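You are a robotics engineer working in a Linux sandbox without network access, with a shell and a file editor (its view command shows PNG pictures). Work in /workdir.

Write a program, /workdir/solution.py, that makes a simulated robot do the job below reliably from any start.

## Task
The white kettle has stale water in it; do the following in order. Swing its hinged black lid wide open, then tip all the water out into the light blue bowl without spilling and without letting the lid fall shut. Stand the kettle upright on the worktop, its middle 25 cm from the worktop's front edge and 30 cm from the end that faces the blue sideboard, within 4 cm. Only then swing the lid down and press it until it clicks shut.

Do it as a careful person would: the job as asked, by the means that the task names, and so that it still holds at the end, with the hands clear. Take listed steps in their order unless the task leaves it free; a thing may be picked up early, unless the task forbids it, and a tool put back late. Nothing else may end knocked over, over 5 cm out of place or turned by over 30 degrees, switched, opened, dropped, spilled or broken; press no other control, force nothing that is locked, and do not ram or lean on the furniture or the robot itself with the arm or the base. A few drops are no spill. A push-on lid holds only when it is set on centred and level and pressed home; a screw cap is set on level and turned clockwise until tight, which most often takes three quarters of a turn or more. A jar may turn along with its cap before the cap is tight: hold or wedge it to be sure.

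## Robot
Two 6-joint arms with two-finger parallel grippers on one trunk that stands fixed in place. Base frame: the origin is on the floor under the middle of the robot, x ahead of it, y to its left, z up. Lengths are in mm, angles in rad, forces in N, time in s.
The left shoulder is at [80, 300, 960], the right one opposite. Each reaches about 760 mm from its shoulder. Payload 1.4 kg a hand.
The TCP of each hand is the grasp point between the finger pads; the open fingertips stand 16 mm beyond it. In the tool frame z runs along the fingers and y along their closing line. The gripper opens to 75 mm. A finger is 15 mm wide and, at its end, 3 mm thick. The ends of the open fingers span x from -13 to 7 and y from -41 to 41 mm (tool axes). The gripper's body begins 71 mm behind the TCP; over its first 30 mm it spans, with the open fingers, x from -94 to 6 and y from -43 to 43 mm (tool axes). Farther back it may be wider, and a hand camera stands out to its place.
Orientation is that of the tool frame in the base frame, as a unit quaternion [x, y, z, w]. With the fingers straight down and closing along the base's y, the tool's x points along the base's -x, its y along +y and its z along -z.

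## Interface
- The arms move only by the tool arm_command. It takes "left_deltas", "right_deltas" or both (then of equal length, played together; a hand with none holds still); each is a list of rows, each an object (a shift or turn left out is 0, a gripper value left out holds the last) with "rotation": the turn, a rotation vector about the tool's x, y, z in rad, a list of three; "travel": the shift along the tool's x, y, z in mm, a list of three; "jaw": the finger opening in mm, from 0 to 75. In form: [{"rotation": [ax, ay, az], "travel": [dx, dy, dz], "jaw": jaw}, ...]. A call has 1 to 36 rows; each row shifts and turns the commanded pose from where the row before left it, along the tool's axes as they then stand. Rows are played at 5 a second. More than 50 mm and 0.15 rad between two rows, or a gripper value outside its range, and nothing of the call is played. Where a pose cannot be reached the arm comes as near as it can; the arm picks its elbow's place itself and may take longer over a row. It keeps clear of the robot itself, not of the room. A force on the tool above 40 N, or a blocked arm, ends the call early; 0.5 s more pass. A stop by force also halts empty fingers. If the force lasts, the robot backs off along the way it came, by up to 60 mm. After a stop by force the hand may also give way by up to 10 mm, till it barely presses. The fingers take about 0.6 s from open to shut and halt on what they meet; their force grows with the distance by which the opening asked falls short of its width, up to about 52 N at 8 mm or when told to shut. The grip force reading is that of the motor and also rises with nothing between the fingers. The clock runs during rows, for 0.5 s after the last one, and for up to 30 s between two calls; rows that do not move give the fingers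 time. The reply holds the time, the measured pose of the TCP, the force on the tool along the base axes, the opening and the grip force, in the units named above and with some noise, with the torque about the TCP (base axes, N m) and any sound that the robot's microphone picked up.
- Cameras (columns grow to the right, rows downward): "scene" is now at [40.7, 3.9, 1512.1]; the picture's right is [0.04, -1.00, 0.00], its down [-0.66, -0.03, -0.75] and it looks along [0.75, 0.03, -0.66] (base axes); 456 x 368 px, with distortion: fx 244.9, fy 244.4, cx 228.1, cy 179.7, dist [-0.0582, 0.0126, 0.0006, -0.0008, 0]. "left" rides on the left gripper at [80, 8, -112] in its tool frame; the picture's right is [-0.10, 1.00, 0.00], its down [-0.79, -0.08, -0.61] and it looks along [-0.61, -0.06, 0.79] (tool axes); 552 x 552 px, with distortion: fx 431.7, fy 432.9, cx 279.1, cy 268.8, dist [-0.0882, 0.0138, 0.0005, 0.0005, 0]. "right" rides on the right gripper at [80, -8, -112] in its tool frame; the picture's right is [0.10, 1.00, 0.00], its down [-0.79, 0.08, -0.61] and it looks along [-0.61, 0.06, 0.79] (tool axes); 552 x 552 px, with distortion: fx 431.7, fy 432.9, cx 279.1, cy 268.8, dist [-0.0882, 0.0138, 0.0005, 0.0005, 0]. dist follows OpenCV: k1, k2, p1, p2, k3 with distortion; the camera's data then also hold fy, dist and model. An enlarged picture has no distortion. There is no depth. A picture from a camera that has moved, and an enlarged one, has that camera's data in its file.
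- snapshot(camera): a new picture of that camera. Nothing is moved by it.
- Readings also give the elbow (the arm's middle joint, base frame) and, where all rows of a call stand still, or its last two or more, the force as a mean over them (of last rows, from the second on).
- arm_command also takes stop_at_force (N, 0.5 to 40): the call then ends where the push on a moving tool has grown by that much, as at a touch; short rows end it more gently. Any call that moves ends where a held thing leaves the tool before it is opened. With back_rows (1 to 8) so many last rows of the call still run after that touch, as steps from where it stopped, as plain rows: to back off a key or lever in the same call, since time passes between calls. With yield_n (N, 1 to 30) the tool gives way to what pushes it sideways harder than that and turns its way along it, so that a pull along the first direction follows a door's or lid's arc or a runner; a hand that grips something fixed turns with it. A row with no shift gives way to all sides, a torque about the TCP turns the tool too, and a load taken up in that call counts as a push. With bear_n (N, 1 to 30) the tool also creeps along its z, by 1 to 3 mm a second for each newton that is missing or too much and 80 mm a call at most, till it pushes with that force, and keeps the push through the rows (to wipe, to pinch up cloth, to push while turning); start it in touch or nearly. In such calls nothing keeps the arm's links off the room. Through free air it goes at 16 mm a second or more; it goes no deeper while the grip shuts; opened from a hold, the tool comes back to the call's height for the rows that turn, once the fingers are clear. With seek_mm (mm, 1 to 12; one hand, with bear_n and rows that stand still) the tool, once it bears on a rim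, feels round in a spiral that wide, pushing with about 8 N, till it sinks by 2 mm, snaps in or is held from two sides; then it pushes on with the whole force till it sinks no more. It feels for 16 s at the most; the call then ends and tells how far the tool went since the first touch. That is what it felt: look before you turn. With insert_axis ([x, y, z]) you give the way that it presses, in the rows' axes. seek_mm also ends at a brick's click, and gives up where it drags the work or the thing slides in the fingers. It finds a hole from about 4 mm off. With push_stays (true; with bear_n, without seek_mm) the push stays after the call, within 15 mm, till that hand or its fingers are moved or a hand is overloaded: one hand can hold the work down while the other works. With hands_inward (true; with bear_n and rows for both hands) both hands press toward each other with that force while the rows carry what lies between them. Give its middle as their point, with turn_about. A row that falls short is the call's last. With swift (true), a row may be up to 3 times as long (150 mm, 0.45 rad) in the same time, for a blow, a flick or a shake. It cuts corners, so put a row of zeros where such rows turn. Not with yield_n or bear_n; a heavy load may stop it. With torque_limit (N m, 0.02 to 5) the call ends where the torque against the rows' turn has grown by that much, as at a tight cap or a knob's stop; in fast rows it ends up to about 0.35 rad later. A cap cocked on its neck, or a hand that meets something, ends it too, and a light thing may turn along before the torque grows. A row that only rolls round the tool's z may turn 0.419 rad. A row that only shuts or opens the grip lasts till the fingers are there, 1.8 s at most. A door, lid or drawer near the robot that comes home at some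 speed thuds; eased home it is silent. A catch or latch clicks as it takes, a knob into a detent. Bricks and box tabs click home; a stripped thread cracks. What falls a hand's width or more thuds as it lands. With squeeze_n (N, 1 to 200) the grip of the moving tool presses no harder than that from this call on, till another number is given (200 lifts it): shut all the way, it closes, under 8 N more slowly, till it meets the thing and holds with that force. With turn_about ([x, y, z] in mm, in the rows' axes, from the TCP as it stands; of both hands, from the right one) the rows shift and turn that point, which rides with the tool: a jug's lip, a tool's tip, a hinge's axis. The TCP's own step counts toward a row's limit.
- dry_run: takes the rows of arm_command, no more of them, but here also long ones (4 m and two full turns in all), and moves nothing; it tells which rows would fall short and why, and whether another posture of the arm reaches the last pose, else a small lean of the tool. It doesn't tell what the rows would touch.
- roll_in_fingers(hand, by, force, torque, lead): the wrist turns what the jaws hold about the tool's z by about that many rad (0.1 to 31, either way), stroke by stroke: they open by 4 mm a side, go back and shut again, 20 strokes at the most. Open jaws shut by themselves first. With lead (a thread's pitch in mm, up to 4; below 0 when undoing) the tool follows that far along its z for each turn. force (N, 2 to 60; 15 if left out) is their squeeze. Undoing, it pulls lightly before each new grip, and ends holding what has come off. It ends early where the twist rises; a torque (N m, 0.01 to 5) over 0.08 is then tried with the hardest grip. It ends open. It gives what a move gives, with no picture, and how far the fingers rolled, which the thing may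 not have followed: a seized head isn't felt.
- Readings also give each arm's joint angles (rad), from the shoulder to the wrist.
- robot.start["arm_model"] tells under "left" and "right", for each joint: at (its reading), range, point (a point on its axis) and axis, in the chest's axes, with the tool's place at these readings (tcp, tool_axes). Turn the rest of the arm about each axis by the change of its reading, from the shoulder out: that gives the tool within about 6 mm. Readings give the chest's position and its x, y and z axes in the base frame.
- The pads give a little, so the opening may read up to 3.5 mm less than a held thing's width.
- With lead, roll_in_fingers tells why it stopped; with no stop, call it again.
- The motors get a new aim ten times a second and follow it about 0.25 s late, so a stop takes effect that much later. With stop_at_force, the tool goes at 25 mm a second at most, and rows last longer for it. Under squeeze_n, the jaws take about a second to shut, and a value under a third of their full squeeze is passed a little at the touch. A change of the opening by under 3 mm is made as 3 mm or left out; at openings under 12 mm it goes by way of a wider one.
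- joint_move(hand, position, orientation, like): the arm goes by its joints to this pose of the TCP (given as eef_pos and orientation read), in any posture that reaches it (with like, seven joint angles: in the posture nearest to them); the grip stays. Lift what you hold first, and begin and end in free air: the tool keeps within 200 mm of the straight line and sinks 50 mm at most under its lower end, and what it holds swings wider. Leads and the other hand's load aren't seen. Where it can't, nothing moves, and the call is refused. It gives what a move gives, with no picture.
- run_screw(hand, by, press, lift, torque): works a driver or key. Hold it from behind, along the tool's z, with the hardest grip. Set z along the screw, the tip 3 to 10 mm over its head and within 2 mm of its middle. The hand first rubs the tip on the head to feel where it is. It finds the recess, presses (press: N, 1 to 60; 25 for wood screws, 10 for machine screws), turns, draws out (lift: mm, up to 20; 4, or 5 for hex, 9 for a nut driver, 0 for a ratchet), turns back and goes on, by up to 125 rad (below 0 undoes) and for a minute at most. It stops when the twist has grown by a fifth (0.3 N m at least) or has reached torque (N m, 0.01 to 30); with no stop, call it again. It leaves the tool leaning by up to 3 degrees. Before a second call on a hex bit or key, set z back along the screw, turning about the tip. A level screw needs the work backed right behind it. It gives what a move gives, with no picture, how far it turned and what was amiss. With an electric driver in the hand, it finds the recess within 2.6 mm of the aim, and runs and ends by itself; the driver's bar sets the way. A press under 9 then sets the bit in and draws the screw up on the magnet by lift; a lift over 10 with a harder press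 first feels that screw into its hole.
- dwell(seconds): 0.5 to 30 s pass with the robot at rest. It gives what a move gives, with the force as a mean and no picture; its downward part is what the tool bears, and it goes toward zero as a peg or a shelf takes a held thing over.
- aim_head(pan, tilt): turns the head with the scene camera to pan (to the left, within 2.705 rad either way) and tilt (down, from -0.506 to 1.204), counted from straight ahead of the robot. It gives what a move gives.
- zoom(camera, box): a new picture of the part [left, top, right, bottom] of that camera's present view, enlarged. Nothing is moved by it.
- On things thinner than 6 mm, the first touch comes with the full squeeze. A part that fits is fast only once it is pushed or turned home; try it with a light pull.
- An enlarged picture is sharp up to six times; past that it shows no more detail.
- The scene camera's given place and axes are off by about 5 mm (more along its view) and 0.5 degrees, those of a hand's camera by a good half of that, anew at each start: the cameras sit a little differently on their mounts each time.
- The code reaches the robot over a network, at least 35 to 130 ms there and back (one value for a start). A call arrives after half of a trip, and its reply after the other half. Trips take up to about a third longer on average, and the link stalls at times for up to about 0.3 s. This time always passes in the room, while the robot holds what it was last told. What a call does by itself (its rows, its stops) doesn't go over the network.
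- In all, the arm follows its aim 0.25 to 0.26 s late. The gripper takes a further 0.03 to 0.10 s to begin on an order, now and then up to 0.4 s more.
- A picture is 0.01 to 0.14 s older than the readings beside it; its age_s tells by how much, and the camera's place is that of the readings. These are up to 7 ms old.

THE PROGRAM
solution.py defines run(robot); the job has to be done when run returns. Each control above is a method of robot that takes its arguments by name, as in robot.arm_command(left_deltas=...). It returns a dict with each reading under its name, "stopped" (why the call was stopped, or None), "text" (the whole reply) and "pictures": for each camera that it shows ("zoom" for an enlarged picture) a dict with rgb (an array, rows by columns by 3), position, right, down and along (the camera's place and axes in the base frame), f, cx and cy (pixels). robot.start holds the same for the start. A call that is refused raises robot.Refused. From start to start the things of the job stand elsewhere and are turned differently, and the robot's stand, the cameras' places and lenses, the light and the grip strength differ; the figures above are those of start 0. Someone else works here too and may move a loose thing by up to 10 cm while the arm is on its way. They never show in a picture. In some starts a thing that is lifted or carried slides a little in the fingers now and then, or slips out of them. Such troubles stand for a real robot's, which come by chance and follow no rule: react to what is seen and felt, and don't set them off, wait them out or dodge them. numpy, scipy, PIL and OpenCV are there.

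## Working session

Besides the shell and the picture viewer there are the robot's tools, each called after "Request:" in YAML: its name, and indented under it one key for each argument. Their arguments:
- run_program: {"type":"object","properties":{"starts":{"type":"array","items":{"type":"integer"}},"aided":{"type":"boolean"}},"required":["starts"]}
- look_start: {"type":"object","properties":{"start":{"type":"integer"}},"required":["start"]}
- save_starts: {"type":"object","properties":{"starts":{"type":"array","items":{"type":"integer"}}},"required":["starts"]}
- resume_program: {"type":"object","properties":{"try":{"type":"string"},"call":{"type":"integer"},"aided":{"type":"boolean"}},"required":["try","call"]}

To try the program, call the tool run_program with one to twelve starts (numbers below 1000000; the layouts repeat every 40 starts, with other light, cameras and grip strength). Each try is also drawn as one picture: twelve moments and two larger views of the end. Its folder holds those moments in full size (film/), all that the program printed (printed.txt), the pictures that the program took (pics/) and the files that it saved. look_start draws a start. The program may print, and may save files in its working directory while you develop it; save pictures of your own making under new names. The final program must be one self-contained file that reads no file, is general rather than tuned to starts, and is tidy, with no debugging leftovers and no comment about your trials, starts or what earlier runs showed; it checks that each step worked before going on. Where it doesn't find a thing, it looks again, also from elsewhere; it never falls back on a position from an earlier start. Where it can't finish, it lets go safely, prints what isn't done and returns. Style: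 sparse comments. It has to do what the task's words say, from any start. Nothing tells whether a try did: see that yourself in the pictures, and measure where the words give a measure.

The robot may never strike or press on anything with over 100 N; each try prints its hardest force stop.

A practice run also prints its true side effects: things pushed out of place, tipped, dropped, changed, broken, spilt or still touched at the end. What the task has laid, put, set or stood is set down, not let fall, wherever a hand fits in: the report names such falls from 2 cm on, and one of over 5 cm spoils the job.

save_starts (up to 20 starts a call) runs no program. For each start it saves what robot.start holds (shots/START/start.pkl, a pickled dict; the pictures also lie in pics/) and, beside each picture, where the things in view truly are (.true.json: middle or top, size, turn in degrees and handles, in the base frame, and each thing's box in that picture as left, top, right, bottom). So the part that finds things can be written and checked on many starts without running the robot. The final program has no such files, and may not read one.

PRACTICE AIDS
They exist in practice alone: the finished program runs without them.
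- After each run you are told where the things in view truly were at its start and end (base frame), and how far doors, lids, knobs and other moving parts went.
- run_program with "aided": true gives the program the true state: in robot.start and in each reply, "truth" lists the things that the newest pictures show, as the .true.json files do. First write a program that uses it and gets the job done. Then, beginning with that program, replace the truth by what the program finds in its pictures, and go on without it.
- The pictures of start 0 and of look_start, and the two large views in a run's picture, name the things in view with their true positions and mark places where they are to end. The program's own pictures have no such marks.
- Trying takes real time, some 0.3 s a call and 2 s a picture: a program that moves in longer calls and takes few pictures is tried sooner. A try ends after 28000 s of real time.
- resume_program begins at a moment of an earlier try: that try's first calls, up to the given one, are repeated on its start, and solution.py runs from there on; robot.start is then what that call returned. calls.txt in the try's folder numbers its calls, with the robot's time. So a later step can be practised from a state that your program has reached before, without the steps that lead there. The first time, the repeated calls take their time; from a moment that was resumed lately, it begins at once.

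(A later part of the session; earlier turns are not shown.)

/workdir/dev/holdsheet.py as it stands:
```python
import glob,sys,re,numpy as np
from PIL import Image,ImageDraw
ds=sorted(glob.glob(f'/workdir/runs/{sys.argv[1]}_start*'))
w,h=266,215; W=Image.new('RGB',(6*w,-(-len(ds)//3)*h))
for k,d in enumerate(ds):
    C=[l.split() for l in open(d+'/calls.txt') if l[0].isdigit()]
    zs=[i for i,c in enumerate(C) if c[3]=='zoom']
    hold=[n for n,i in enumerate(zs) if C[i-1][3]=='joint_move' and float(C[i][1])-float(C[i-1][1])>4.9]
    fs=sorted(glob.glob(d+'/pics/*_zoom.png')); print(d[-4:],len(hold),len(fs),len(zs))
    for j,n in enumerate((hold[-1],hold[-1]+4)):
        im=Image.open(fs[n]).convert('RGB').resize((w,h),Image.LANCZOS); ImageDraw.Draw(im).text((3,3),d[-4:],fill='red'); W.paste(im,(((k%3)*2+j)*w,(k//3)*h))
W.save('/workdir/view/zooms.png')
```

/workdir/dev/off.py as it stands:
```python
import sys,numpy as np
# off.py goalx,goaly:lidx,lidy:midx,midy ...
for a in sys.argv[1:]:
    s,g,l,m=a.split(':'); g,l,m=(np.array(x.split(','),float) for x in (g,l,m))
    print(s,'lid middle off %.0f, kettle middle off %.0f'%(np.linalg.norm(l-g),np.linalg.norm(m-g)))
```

View /workdir/view/zooms.png

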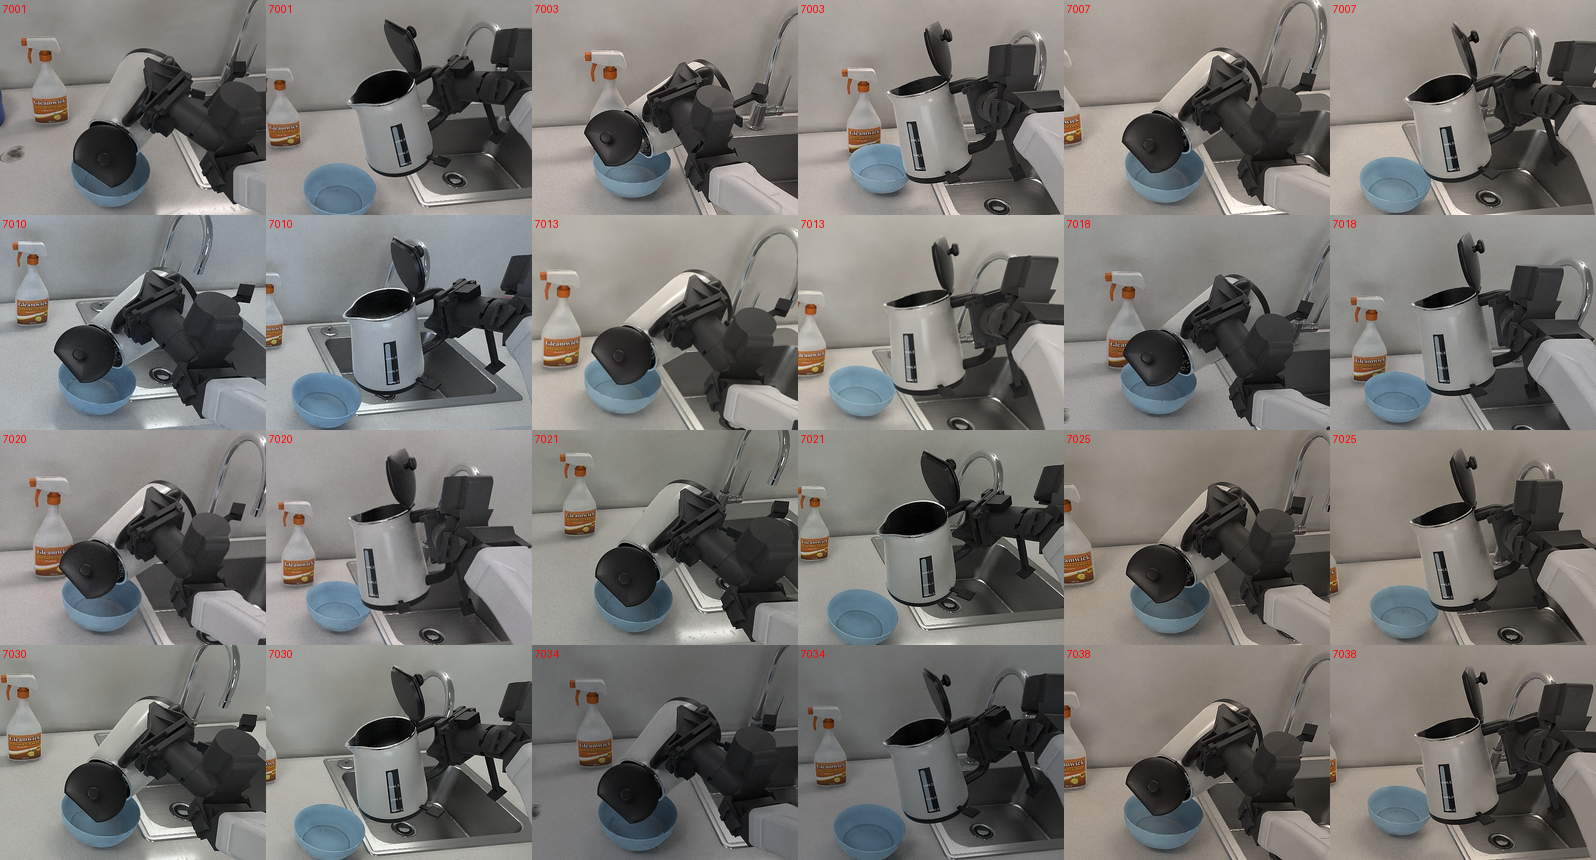

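Request:
run_program:
  starts: [7000,7002,7004,7005,7008,7009,7011,7012,7014,7015,7016,7017]

```text
start 7000: the program ran to its end; ended at 384 s after 330 calls; force stops 0; side effects: none; picture: runs/053_start7000/film.png
truly, at the start (base frame, mm): kettle lid middle [585.0, 285.0, 1109.0], turned to -0.0 degrees (shut 0.0, open 82.0); kettle middle [613.0, 288.0, 1008.0], turned 7.0 degrees; bowl middle [549.0, -199.0, 951.0], turned 17.0 degrees; left sink counter worktop top [738.0, 73.0, 910.0], turned -90.0 degrees; kettle switch middle [648.0, 195.0, 932.0], turned to -0.0 degrees (shut 0.0, open 14.0); sink counter cupboard door middle [477.0, 128.0, 515.0], turned to 0.0 degrees (shut 0.0, open 94.0)
truly, at the end (base frame, mm): kettle lid middle [682.0, 161.0, 1109.0], turned to -0.0 degrees (shut 0.0, open 82.0); kettle middle [674.0, 134.0, 1008.0], turned -107.0 degrees; bowl middle [549.0, -199.0, 951.0], turned 17.0 degrees; left sink counter worktop top [738.0, 73.0, 910.0], turned -90.0 degrees
truly, parts that move: kettle lid turns from 0 (shut) to 82 (open) degrees: -0 at the start, -0 to 82 on the way, -0 at the end; kettle switch turns from 0 (shut) to 14 (open) degrees: -0 at the start, -0 to -0 on the way, 0 at the end; sink counter cupboard door turns from 0 (shut) to 94 (open) degrees: 0 at the start, 0 to 0 on the way, 0 at the end; spray bottle trigger turns from 0 (shut) to 20 (open) degrees: -0 at the start, -0 to -0 on the way, -0 at the end; tap spout turns from 0 (shut) to 60 (open) degrees: 0 at the start, 0 to 0 on the way, 0 at the end
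Done: the kettle is empty, stands on its place, and its lid has clicked shut.

start 7002: the program ran to its end; ended at 354 s after 322 calls; force stops 0; side effects: none; picture: runs/053_start7002/film.png
truly, at the start (base frame, mm): kettle lid middle [624.0, 91.0, 1109.0], turned to -0.0 degrees (shut 0.0, open 82.0); kettle middle [597.0, 82.0, 1008.0], turned -160.0 degrees; bowl middle [709.0, -234.0, 951.0], turned -157.0 degrees; kettle switch middle [542.0, 165.0, 932.0], turned to -0.0 degrees (shut 0.0, open 14.0); sink counter cupboard door middle [527.0, 128.0, 515.0], turned to 0.0 degrees (shut 0.0, open 94.0)
truly, at the end (base frame, mm): kettle lid middle [743.0, 162.0, 1109.0], turned to -0.0 degrees (shut 0.0, open 82.0); kettle middle [730.0, 137.0, 1008.0], turned -116.0 degrees; bowl middle [709.0, -234.0, 951.0], turned -157.0 degrees; left sink counter worktop top [788.0, 73.0, 910.0], turned -90.0 degrees
truly, parts that move: kettle lid turns from 0 (shut) to 82 (open) degrees: -0 at the start, -0 to 82 on the way, -0 at the end; kettle switch turns from 0 (shut) to 14 (open) degrees: -0 at the start, -0 to -0 on the way, 0 at the end; sink counter cupboard door turns from 0 (shut) to 94 (open) degrees: 0 at the start, 0 to 0 on the way, 0 at the end; spray bottle trigger turns from 0 (shut) to 20 (open) degrees: -0 at the start, -0 to -0 on the way, -0 at the end; tap spout turns from 0 (shut) to 60 (open) degrees: 0 at the start, 0 to 0 on the way, 0 at the end
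Done: the kettle is empty, stands on its place, and its lid has clicked shut.

start 7004: the program ran to its end; ended at 358 s after 287 calls; force stops 0; side effects: none; picture: runs/053_start7004/film.png
truly, at the start (base frame, mm): kettle lid middle [597.0, 72.0, 1109.0], turned to -0.0 degrees (shut 0.0, open 82.0); kettle middle [624.0, 79.0, 1008.0], turned 17.0 degrees; bowl middle [545.0, -221.0, 951.0], turned -98.0 degrees; sink counter cupboard door middle [477.0, 128.0, 515.0], turned to 0.0 degrees (shut 0.0, open 94.0)
truly, at the end (base frame, mm): kettle lid middle [674.0, 159.0, 1109.0], turned to -0.0 degrees (shut 0.0, open 82.0); kettle middle [670.0, 131.0, 1008.0], turned -98.0 degrees; bowl middle [545.0, -221.0, 951.0], turned -98.0 degrees; left sink counter worktop top [738.0, 73.0, 910.0], turned -90.0 degrees
truly, parts that move: kettle lid turns from 0 (shut) to 82 (open) degrees: -0 at the start, -0 to 82 on the way, -0 at the end; sink counter cupboard door turns from 0 (shut) to 94 (open) degrees: 0 at the start, 0 to 0 on the way, 0 at the end; kettle switch turns from 0 (shut) to 14 (open) degrees: -0 at the start, -0 to -0 on the way, 0 at the end; spray bottle trigger turns from 0 (shut) to 20 (open) degrees: -0 at the start, -0 to -0 on the way, -0 at the end; tap spout turns from 0 (shut) to 60 (open) degrees: 0 at the start, 0 to 0 on the way, 0 at the end
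Done: the kettle is empty, stands on its place, and its lid has clicked shut.

start 7005: the program ran to its end; ended at 371 s after 318 calls; force stops 0; side effects: none; picture: runs/053_start7005/film.png
truly, at the start (base frame, mm): kettle lid middle [627.0, 121.0, 1109.0], turned to -0.0 degrees (shut 0.0, open 82.0); kettle middle [599.0, 122.0, 1008.0], turned -180.0 degrees; bowl middle [661.0, -86.0, 951.0], turned -20.0 degrees; kettle switch middle [575.0, 219.0, 932.0], turned to -0.0 degrees (shut 0.0, open 14.0); sink counter cupboard door middle [477.0, 128.0, 515.0], turned to 0.0 degrees (shut 0.0, open 94.0)
truly, at the end (base frame, mm): kettle lid middle [687.0, 162.0, 1109.0], turned to -0.0 degrees (shut 0.0, open 82.0); kettle middle [669.0, 140.0, 1008.0], turned -127.0 degrees; bowl middle [661.0, -86.0, 951.0], turned -20.0 degrees
truly, parts that move: kettle lid turns from 0 (shut) to 82 (open) degrees: -0 at the start, -0 to 82 on the way, -0 at the end; kettle switch turns from 0 (shut) to 14 (open) degrees: -0 at the start, -0 to -0 on the way, 0 at the end; sink counter cupboard door turns from 0 (shut) to 94 (open) degrees: 0 at the start, 0 to 0 on the way, 0 at the end; spray bottle trigger turns from 0 (shut) to 20 (open) degrees: -0 at the start, -0 to -0 on the way, -0 at the end; tap spout turns from 0 (shut) to 60 (open) degrees: 0 at the start, 0 to 0 on the way, 0 at the end
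Done: the kettle is empty, stands on its place, and its lid has clicked shut.

start 7008: the program ran to its end; ended at 439 s after 358 calls; force stops 0; side effects: none; picture: runs/053_start7008/film.png
truly, at the start (base frame, mm): kettle lid middle [648.0, 181.0, 1109.0], turned to -0.0 degrees (shut 0.0, open 82.0); kettle middle [654.0, 209.0, 1008.0], turned 80.0 degrees; bowl middle [654.0, -160.0, 951.0], turned -162.0 degrees; left sink counter worktop top [788.0, 73.0, 910.0], turned -90.0 degrees; sink counter cupboard door middle [527.0, 128.0, 515.0], turned to 0.0 degrees (shut 0.0, open 94.0)
truly, at the end (base frame, mm): kettle lid middle [734.0, 161.0, 1109.0], turned to -0.0 degrees (shut 0.0, open 82.0); kettle middle [720.0, 136.0, 1008.0], turned -119.0 degrees; bowl middle [654.0, -160.0, 951.0], turned -162.0 degrees
truly, parts that move: kettle lid turns from 0 (shut) to 82 (open) degrees: -0 at the start, -0 to 82 on the way, -0 at the end; sink counter cupboard door turns from 0 (shut) to 94 (open) degrees: 0 at the start, 0 to 0 on the way, 0 at the end; spray bottle trigger turns from 0 (shut) to 20 (open) degrees: -0 at the start, -0 to -0 on the way, -0 at the end; kettle switch turns from 0 (shut) to 14 (open) degrees: 0 at the start, 0 to 0 on the way, 0 at the end; tap spout turns from 0 (shut) to 60 (open) degrees: 0 at the start, 0 to 0 on the way, 0 at the end
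Done: the kettle is empty, stands on its place, and its lid has clicked shut.

start 7009: the program ran to its end; ended at 336 s after 284 calls; force stops 0; side effects: none; picture: runs/053_start7009/film.png
truly, at the start (base frame, mm): kettle lid middle [623.0, -11.0, 1109.0], turned to -0.0 degrees (shut 0.0, open 82.0); kettle middle [597.0, 1.0, 1008.0], turned 156.0 degrees; bowl middle [673.0, -303.0, 951.0], turned -103.0 degrees; kettle switch middle [615.0, 99.0, 932.0], turned to -0.0 degrees (shut 0.0, open 14.0)
truly, at the end (base frame, mm): kettle lid middle [688.0, 59.0, 1109.0], turned to -0.0 degrees (shut 0.0, open 82.0); kettle middle [676.0, 34.0, 1008.0], turned -114.0 degrees; bowl middle [673.0, -303.0, 951.0], turned -103.0 degrees; left sink counter worktop top [738.0, -27.0, 910.0], turned -90.0 degrees
truly, parts that move: kettle lid turns from 0 (shut) to 82 (open) degrees: -0 at the start, -0 to 82 on the way, -0 at the end; kettle switch turns from 0 (shut) to 14 (open) degrees: -0 at the start, -0 to -0 on the way, 0 at the end; spray bottle trigger turns from 0 (shut) to 20 (open) degrees: -0 at the start, -0 to -0 on the way, -0 at the end; tap spout turns from 0 (shut) to 60 (open) degrees: 0 at the start, 0 to 0 on the way, 0 at the end
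Done: the kettle is empty, stands on its place, and its lid has clicked shut.

start 7011: the program ran to its end; ended at 383 s after 339 calls; force stops 0; side effects: none; picture: runs/053_start7011/film.png
truly, at the start (base frame, mm): kettle lid middle [511.0, 67.0, 1109.0], turned to -0.0 degrees (shut 0.0, open 82.0); kettle middle [527.0, 43.0, 1008.0], turned -54.0 degrees; bowl middle [547.0, -226.0, 951.0], turned 62.0 degrees; kettle switch middle [463.0, -32.0, 932.0], turned to -0.0 degrees (shut 0.0, open 14.0); sink counter cupboard door middle [477.0, 128.0, 515.0], turned to 0.0 degrees (shut 0.0, open 94.0)
truly, at the end (base frame, mm): kettle lid middle [684.0, 162.0, 1109.0], turned to -0.0 degrees (shut 0.0, open 82.0); kettle middle [670.0, 138.0, 1008.0], turned -119.0 degrees; bowl middle [632.0, -201.0, 951.0], turned 62.0 degrees
truly, parts that move: kettle lid turns from 0 (shut) to 82 (open) degrees: -0 at the start, -0 to 82 on the way, -0 at the end; kettle switch turns from 0 (shut) to 14 (open) degrees: -0 at the start, -0 to -0 on the way, -0 at the end; sink counter cupboard door turns from 0 (shut) to 94 (open) degrees: 0 at the start, 0 to 0 on the way, 0 at the end; spray bottle trigger turns from 0 (shut) to 20 (open) degrees: -0 at the start, -0 to -0 on the way, -0 at the end; tap spout turns from 0 (shut) to 60 (open) degrees: 0 at the start, 0 to 0 on the way, 0 at the end
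Done: the kettle is empty, stands on its place, and its lid has clicked shut.

start 7012: the program ran to its end; ended at 388 s after 324 calls; force stops 0; side effects: none; picture: runs/053_start7012/film.png
truly, at the start (base frame, mm): kettle lid middle [586.0, 135.0, 1109.0], turned to -0.0 degrees (shut 0.0, open 82.0); kettle middle [563.0, 119.0, 1008.0], turned -145.0 degrees; bowl middle [564.0, -171.0, 951.0], turned -65.0 degrees; left sink counter worktop top [738.0, 73.0, 910.0], turned -90.0 degrees; kettle switch middle [488.0, 185.0, 932.0], turned to -0.0 degrees (shut 0.0, open 14.0); sink counter cupboard door middle [477.0, 128.0, 515.0], turned to 0.0 degrees (shut 0.0, open 94.0)
truly, at the end (base frame, mm): kettle lid middle [683.0, 163.0, 1109.0], turned to -0.0 degrees (shut 0.0, open 82.0); kettle middle [670.0, 139.0, 1008.0], turned -117.0 degrees; bowl middle [564.0, -171.0, 951.0], turned -65.0 degrees
truly, parts that move: kettle lid turns from 0 (shut) to 82 (open) degrees: -0 at the start, -0 to 82 on the way, -0 at the end; kettle switch turns from 0 (shut) to 14 (open) degrees: -0 at the start, -0 to -0 on the way, 0 at the end; sink counter cupboard door turns from 0 (shut) to 94 (open) degrees: 0 at the start, 0 to 0 on the way, 0 at the end; spray bottle trigger turns from 0 (shut) to 20 (open) degrees: -0 at the start, -0 to -0 on the way, -0 at the end; tap spout turns from 0 (shut) to 60 (open) degrees: 0 at the start, 0 to 0 on the way, 0 at the end
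Done: the kettle is empty, stands on its place, and its lid has clicked shut.

start 7014: the program ran to its end; ended at 358 s after 326 calls; force stops 0; side effects: none; picture: runs/053_start7014/film.png
truly, at the start (base frame, mm): kettle lid middle [534.0, 247.0, 1109.0], turned to -0.0 degrees (shut 0.0, open 82.0); kettle middle [562.0, 245.0, 1008.0], turned -3.0 degrees; bowl middle [660.0, -111.0, 951.0], turned -119.0 degrees; left sink counter worktop top [738.0, 73.0, 910.0], turned -90.0 degrees; kettle switch middle [581.0, 148.0, 932.0], turned to -0.0 degrees (shut 0.0, open 14.0); sink counter cupboard door middle [477.0, 128.0, 515.0], turned to 0.0 degrees (shut 0.0, open 94.0)
truly, at the end (base frame, mm): kettle lid middle [685.0, 157.0, 1109.0], turned to -0.0 degrees (shut 0.0, open 82.0); kettle middle [667.0, 135.0, 1008.0], turned -128.0 degrees; bowl middle [660.0, -111.0, 951.0], turned -119.0 degrees
truly, parts that move: kettle lid turns from 0 (shut) to 82 (open) degrees: -0 at the start, -0 to 82 on the way, -0 at the end; kettle switch turns from 0 (shut) to 14 (open) degrees: -0 at the start, -0 to -0 on the way, 0 at the end; sink counter cupboard door turns from 0 (shut) to 94 (open) degrees: 0 at the start, 0 to 0 on the way, 0 at the end; spray bottle trigger turns from 0 (shut) to 20 (open) degrees: -0 at the start, -0 to -0 on the way, -0 at the end; tap spout turns from 0 (shut) to 60 (open) degrees: 0 at the start, 0 to 0 on the way, 0 at the end
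Done: the kettle is empty, stands on its place, and its lid has clicked shut.

start 7015: the program ran to its end; ended at 311 s after 271 calls; force stops 0; side effects: none; picture: runs/053_start7015/film.png
truly, at the start (base frame, mm): kettle lid middle [636.0, 236.0, 1109.0], turned to -0.0 degrees (shut 0.0, open 82.0); kettle middle [608.0, 231.0, 1008.0], turned -169.0 degrees; bowl middle [629.0, -177.0, 951.0], turned 128.0 degrees; left sink counter worktop top [738.0, 73.0, 910.0], turned -90.0 degrees; kettle switch middle [566.0, 321.0, 932.0], turned to -0.0 degrees (shut 0.0, open 14.0); sink counter cupboard door middle [477.0, 128.0, 515.0], turned to 0.0 degrees (shut 0.0, open 94.0)
truly, at the end (base frame, mm): kettle lid middle [666.0, 163.0, 1109.0], turned to -0.0 degrees (shut 0.0, open 82.0); kettle middle [663.0, 135.0, 1008.0], turned -95.0 degrees; bowl middle [629.0, -177.0, 951.0], turned 128.0 degrees; left sink counter worktop top [738.0, 73.0, 910.0], turned -90.0 degrees
truly, parts that move: kettle lid turns from 0 (shut) to 82 (open) degrees: -0 at the start, -0 to 82 on the way, -0 at the end; kettle switch turns from 0 (shut) to 14 (open) degrees: -0 at the start, -0 to -0 on the way, 0 at the end; sink counter cupboard door turns from 0 (shut) to 94 (open) degrees: 0 at the start, 0 to 0 on the way, 0 at the end; spray bottle trigger turns from 0 (shut) to 20 (open) degrees: -0 at the start, -0 to -0 on the way, -0 at the end; tap spout turns from 0 (shut) to 60 (open) degrees: 0 at the start, 0 to 0 on the way, 0 at the end
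Done: the kettle is empty, stands on its place, and its lid has clicked shut.

start 7016: the program ran to its end; ended at 429 s after 364 calls; force stops 0; side effects: none; picture: runs/053_start7016/film.png
truly, at the start (base frame, mm): kettle lid middle [565.0, 162.0, 1109.0], turned to -0.0 degrees (shut 0.0, open 82.0); kettle middle [548.0, 184.0, 1008.0], turned 130.0 degrees; bowl middle [643.0, -137.0, 951.0], turned 19.0 degrees; left sink counter worktop top [738.0, 73.0, 910.0], turned -90.0 degrees; kettle switch middle [606.0, 265.0, 932.0], turned to -0.0 degrees (shut 0.0, open 14.0); sink counter cupboard door middle [477.0, 128.0, 515.0], turned to 0.0 degrees (shut 0.0, open 94.0)
truly, at the end (base frame, mm): kettle lid middle [687.0, 163.0, 1109.0], turned to -0.0 degrees (shut 0.0, open 82.0); kettle middle [672.0, 139.0, 1008.0], turned -121.0 degrees; bowl middle [643.0, -137.0, 951.0], turned 19.0 degrees
truly, parts that move: kettle lid turns from 0 (shut) to 82 (open) degrees: -0 at the start, -0 to 82 on the way, -0 at the end; kettle switch turns from 0 (shut) to 14 (open) degrees: -0 at the start, -0 to -0 on the way, 0 at the end; sink counter cupboard door turns from 0 (shut) to 94 (open) degrees: 0 at the start, 0 to 0 on the way, 0 at the end; spray bottle trigger turns from 0 (shut) to 20 (open) degrees: -0 at the start, -0 to -0 on the way, -0 at the end; tap spout turns from 0 (shut) to 60 (open) degrees: 0 at the start, 0 to 0 on the way, 0 at the end
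Done: the kettle is empty, stands on its place, and its lid has clicked shut.

start 7017: the program ran to its end; ended at 371 s after 294 calls; force stops 0; side effects: none; picture: runs/053_start7017/film.png
truly, at the start (base frame, mm): kettle lid middle [554.0, 146.0, 1109.0], turned to -0.0 degrees (shut 0.0, open 82.0); kettle middle [574.0, 166.0, 1008.0], turned 47.0 degrees; bowl middle [544.0, -205.0, 951.0], turned -47.0 degrees; left sink counter worktop top [738.0, 73.0, 910.0], turned -90.0 degrees; sink counter cupboard door middle [477.0, 128.0, 515.0], turned to 0.0 degrees (shut 0.0, open 94.0)
truly, at the end (base frame, mm): kettle lid middle [676.0, 163.0, 1109.0], turned to -0.0 degrees (shut 0.0, open 82.0); kettle middle [674.0, 135.0, 1008.0], turned -93.0 degrees; bowl middle [544.0, -205.0, 951.0], turned -47.0 degrees; left sink counter worktop top [738.0, 73.0, 910.0], turned -90.0 degrees
truly, parts that move: kettle lid turns from 0 (shut) to 82 (open) degrees: -0 at the start, -0 to 82 on the way, -0 at the end; sink counter cupboard door turns from 0 (shut) to 94 (open) degrees: 0 at the start, 0 to 0 on the way, 0 at the end; spray bottle trigger turns from 0 (shut) to 20 (open) degrees: -0 at the start, -0 to -0 on the way, -0 at the end; kettle switch turns from 0 (shut) to 14 (open) degrees: 0 at the start, 0 to 0 on the way, 0 at the end; tap spout turns from 0 (shut) to 60 (open) degrees: 0 at the start, 0 to 0 on the way, 0 at the end
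Done: the kettle is empty, stands on its place, and its lid has clicked shut.
```

```bash
cd /workdir; python3 dev/off.py 7000:680,150:682,161:674,134 7002:730,150:743,162:730,137 7004:680,150:674,159:670,131 7005:680,150:687,162:669,140 7008:730,150:734,161:720,136 7009:680,50:688,59:676,34 7011:680,150:684,162:670,138 7012:680,150:683,163:670,139 7014:680,150:685,157:667,135 7015:680,150:666,163:663,135 7016:680,150:687,163:672,139 7017:680,150:676,163:674,135 | tr '\n' ';'; python3 dev/holdsheet.py 053 | tr '\n' ';'
```

```text
7000 lid middle off 11, kettle middle off 17;7002 lid middle off 18, kettle middle off 13;7004 lid middle off 11, kettle middle off 21;7005 lid middle off 14, kettle middle off 15;7008 lid middle off 12, kettle middle off 17;7009 lid middle off 12, kettle middle off 16;7011 lid middle off 13, kettle middle off 16;7012 lid middle off 13, kettle middle off 15;7014 lid middle off 9, kettle middle off 20;7015 lid middle off 19, kettle middle off 23;7016 lid middle off 15, kettle middle off 14;7017 lid middle off 14, kettle middle off 16;7000 1 40 40;7002 1 40 40;7004 1 34 34;7005 1 38 38;7008 1 41 41;7009 1 34 34;7011 1 43 43;7012 1 40 40;7014 1 40 40;7015 1 33 33;7016 1 42 42;7017 1 34 34;
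```

View /workdir/view/zooms.png

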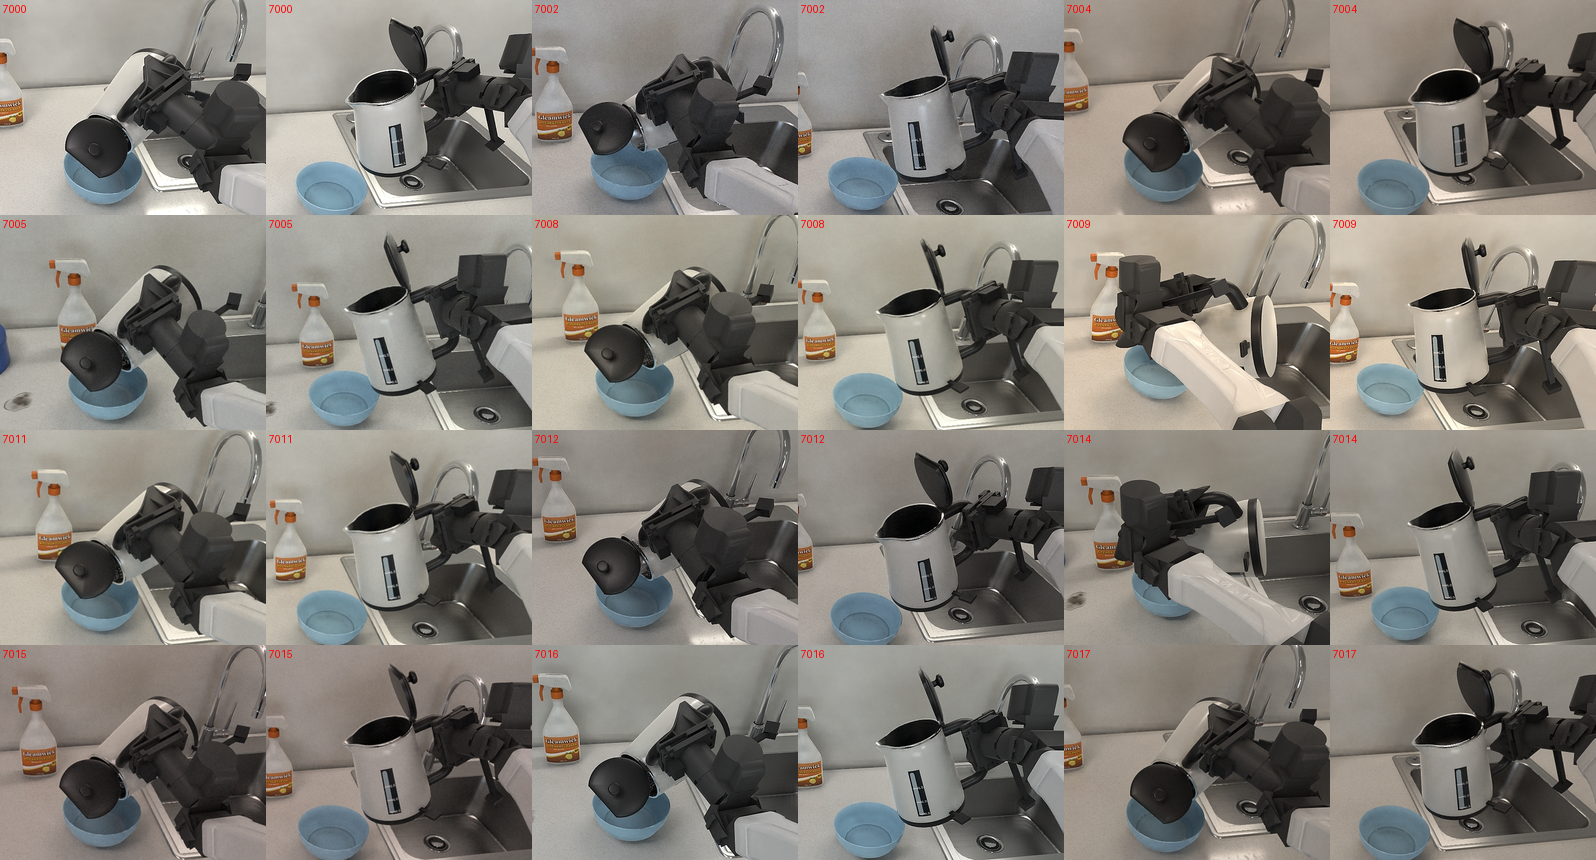

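View /workdir/runs/053_start7011/film.png

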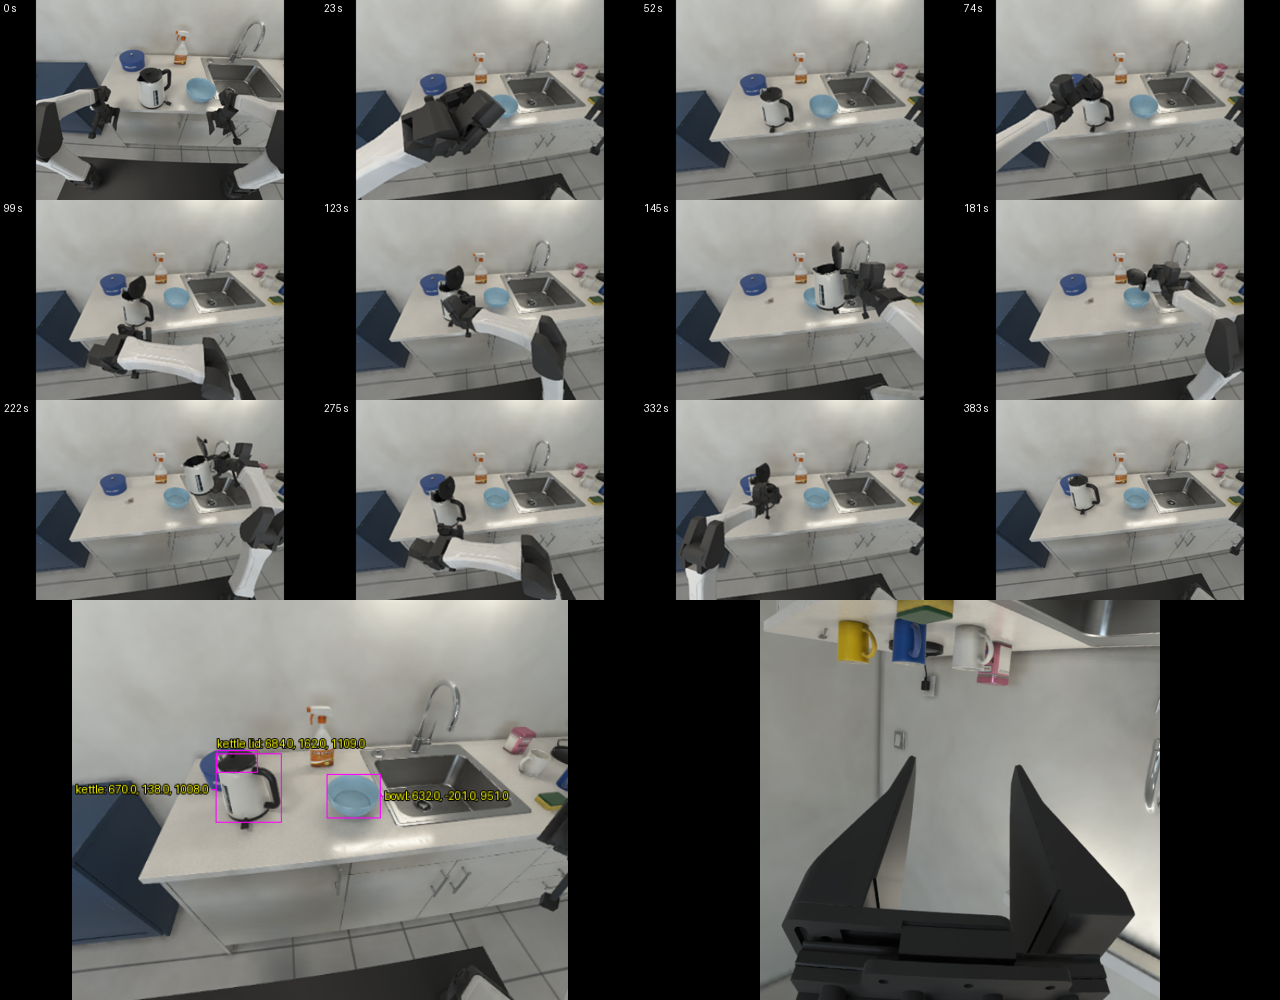

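```bash
cd /workdir && cmp solution.py dev/solution_052.py && echo same && ls && ls dev src && cat mk.sh && cat dev/peek.py
```

```text
same
dev
mk.sh
pics
runs
shots
solution.py
src
src_033
src_037
src_040
start0
view
dev:
calib.py
calib2.py
dbg.py
exp1.py
exp10.py
exp11.py
exp12.py
exp13.py
exp14.py
exp15.py
exp16.py
exp17.py
exp18.py
exp2.py
exp3.py
exp4.py
exp5.py
exp6.py
exp7.py
exp8.py
exp9.py
exp_tip.py
fits.py
holdsheet.py
kin.py
layouts.pkl
leanall.sh
leancheck.py
lib.py
mkexp.py
mkset.py
mot.py
mot2.py
off.py
peek.py
perturb.py
plancheck.py
planerr.py
planmc.py
pour.py
pour2.py
rect.py
score.py
shape.py
show.py
slip.sh
solution_037.py
solution_038.py
solution_040.py
solution_052.py
sum.sh
track.py
vis.py
why.py
zooms.py

src:
a_geo.py
b_model.py
c_vis.py
d_plan.py
e_arm.py
f_job.py
z_dev.py
#!/bin/sh
# mk.sh dev | final
cd /workdir
if [ "$1" = final ]; then cat src/[a-y]_*.py > solution.py; else cat src/[a-z]_*.py > solution.py; fi
python3 -c "import ast;ast.parse(open('solution.py').read())" && wc -l solution.py

def run(robot):
    r = robot.snapshot(camera="scene")
    for t in list(robot.start.get('truth', [])) + list(r.get('truth', [])): DEV['truth'][t['name']] = t
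    K = _trueK(); g = -K[2, :3]; a = 82 * DEG
    P = pose(Rotation.from_quat(robot.start['right_orientation']).as_matrix(), robot.start['right_eef_pos'])
    z = (np.linalg.inv(K) @ P)[:3, 2]
    builtins.print(f"tilt {tilt_of(K)/DEG:.0f} lean {np.degrees(np.arctan2(g[1],-g[0])):.0f} tau {-g[0]*np.sin(a)-g[2]*np.cos(a):.3f} lid {DEV['truth']['kettle lid']['now']} beta {np.degrees(np.arctan2(z[1],z[0]))%360-90:.1f} pitch {-np.degrees(np.arcsin(z[2])):.1f}")
```

```bash
cd /workdir && ls -d tries/* runs/* 2>/dev/null | tail -30; cat dev/holdsheet.py
```

```text
runs/051_start1030
runs/051_start3018
runs/051_start4034
runs/051_start5003
runs/051_start5038
runs/051_start6007
runs/052_start7001
runs/052_start7003
runs/052_start7007
runs/052_start7010
runs/052_start7013
runs/052_start7018
runs/052_start7020
runs/052_start7021
runs/052_start7025
runs/052_start7030
runs/052_start7034
runs/052_start7038
runs/053_start7000
runs/053_start7002
runs/053_start7004
runs/053_start7005
runs/053_start7008
runs/053_start7009
runs/053_start7011
runs/053_start7012
runs/053_start7014
runs/053_start7015
runs/053_start7016
runs/053_start7017
import glob,sys,re,numpy as np
from PIL import Image,ImageDraw
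ds=sorted(glob.glob(f'/workdir/runs/{sys.argv[1]}_start*'))
w,h=266,215; W=Image.new('RGB',(6*w,-(-len(ds)//3)*h))
for k,d in enumerate(ds):
    C=[l.split() for l in open(d+'/calls.txt') if l[0].isdigit()]
    zs=[i for i,c in enumerate(C) if c[3]=='zoom']
    hold=[n for n,i in enumerate(zs) if C[i-1][3]=='joint_move' and float(C[i][1])-float(C[i-1][1])>4.9]
    fs=sorted(glob.glob(d+'/pics/*_zoom.png')); print(d[-4:],len(hold),len(fs),len(zs))
    for j,n in enumerate((hold[-1],hold[-1]+4)):
        im=Image.open(fs[n]).convert('RGB').resize((w,h),Image.LANCZOS); ImageDraw.Draw(im).text((3,3),d[-4:],fill='red'); W.paste(im,(((k%3)*2+j)*w,(k//3)*h))
W.save('/workdir/view/zooms.png')
```

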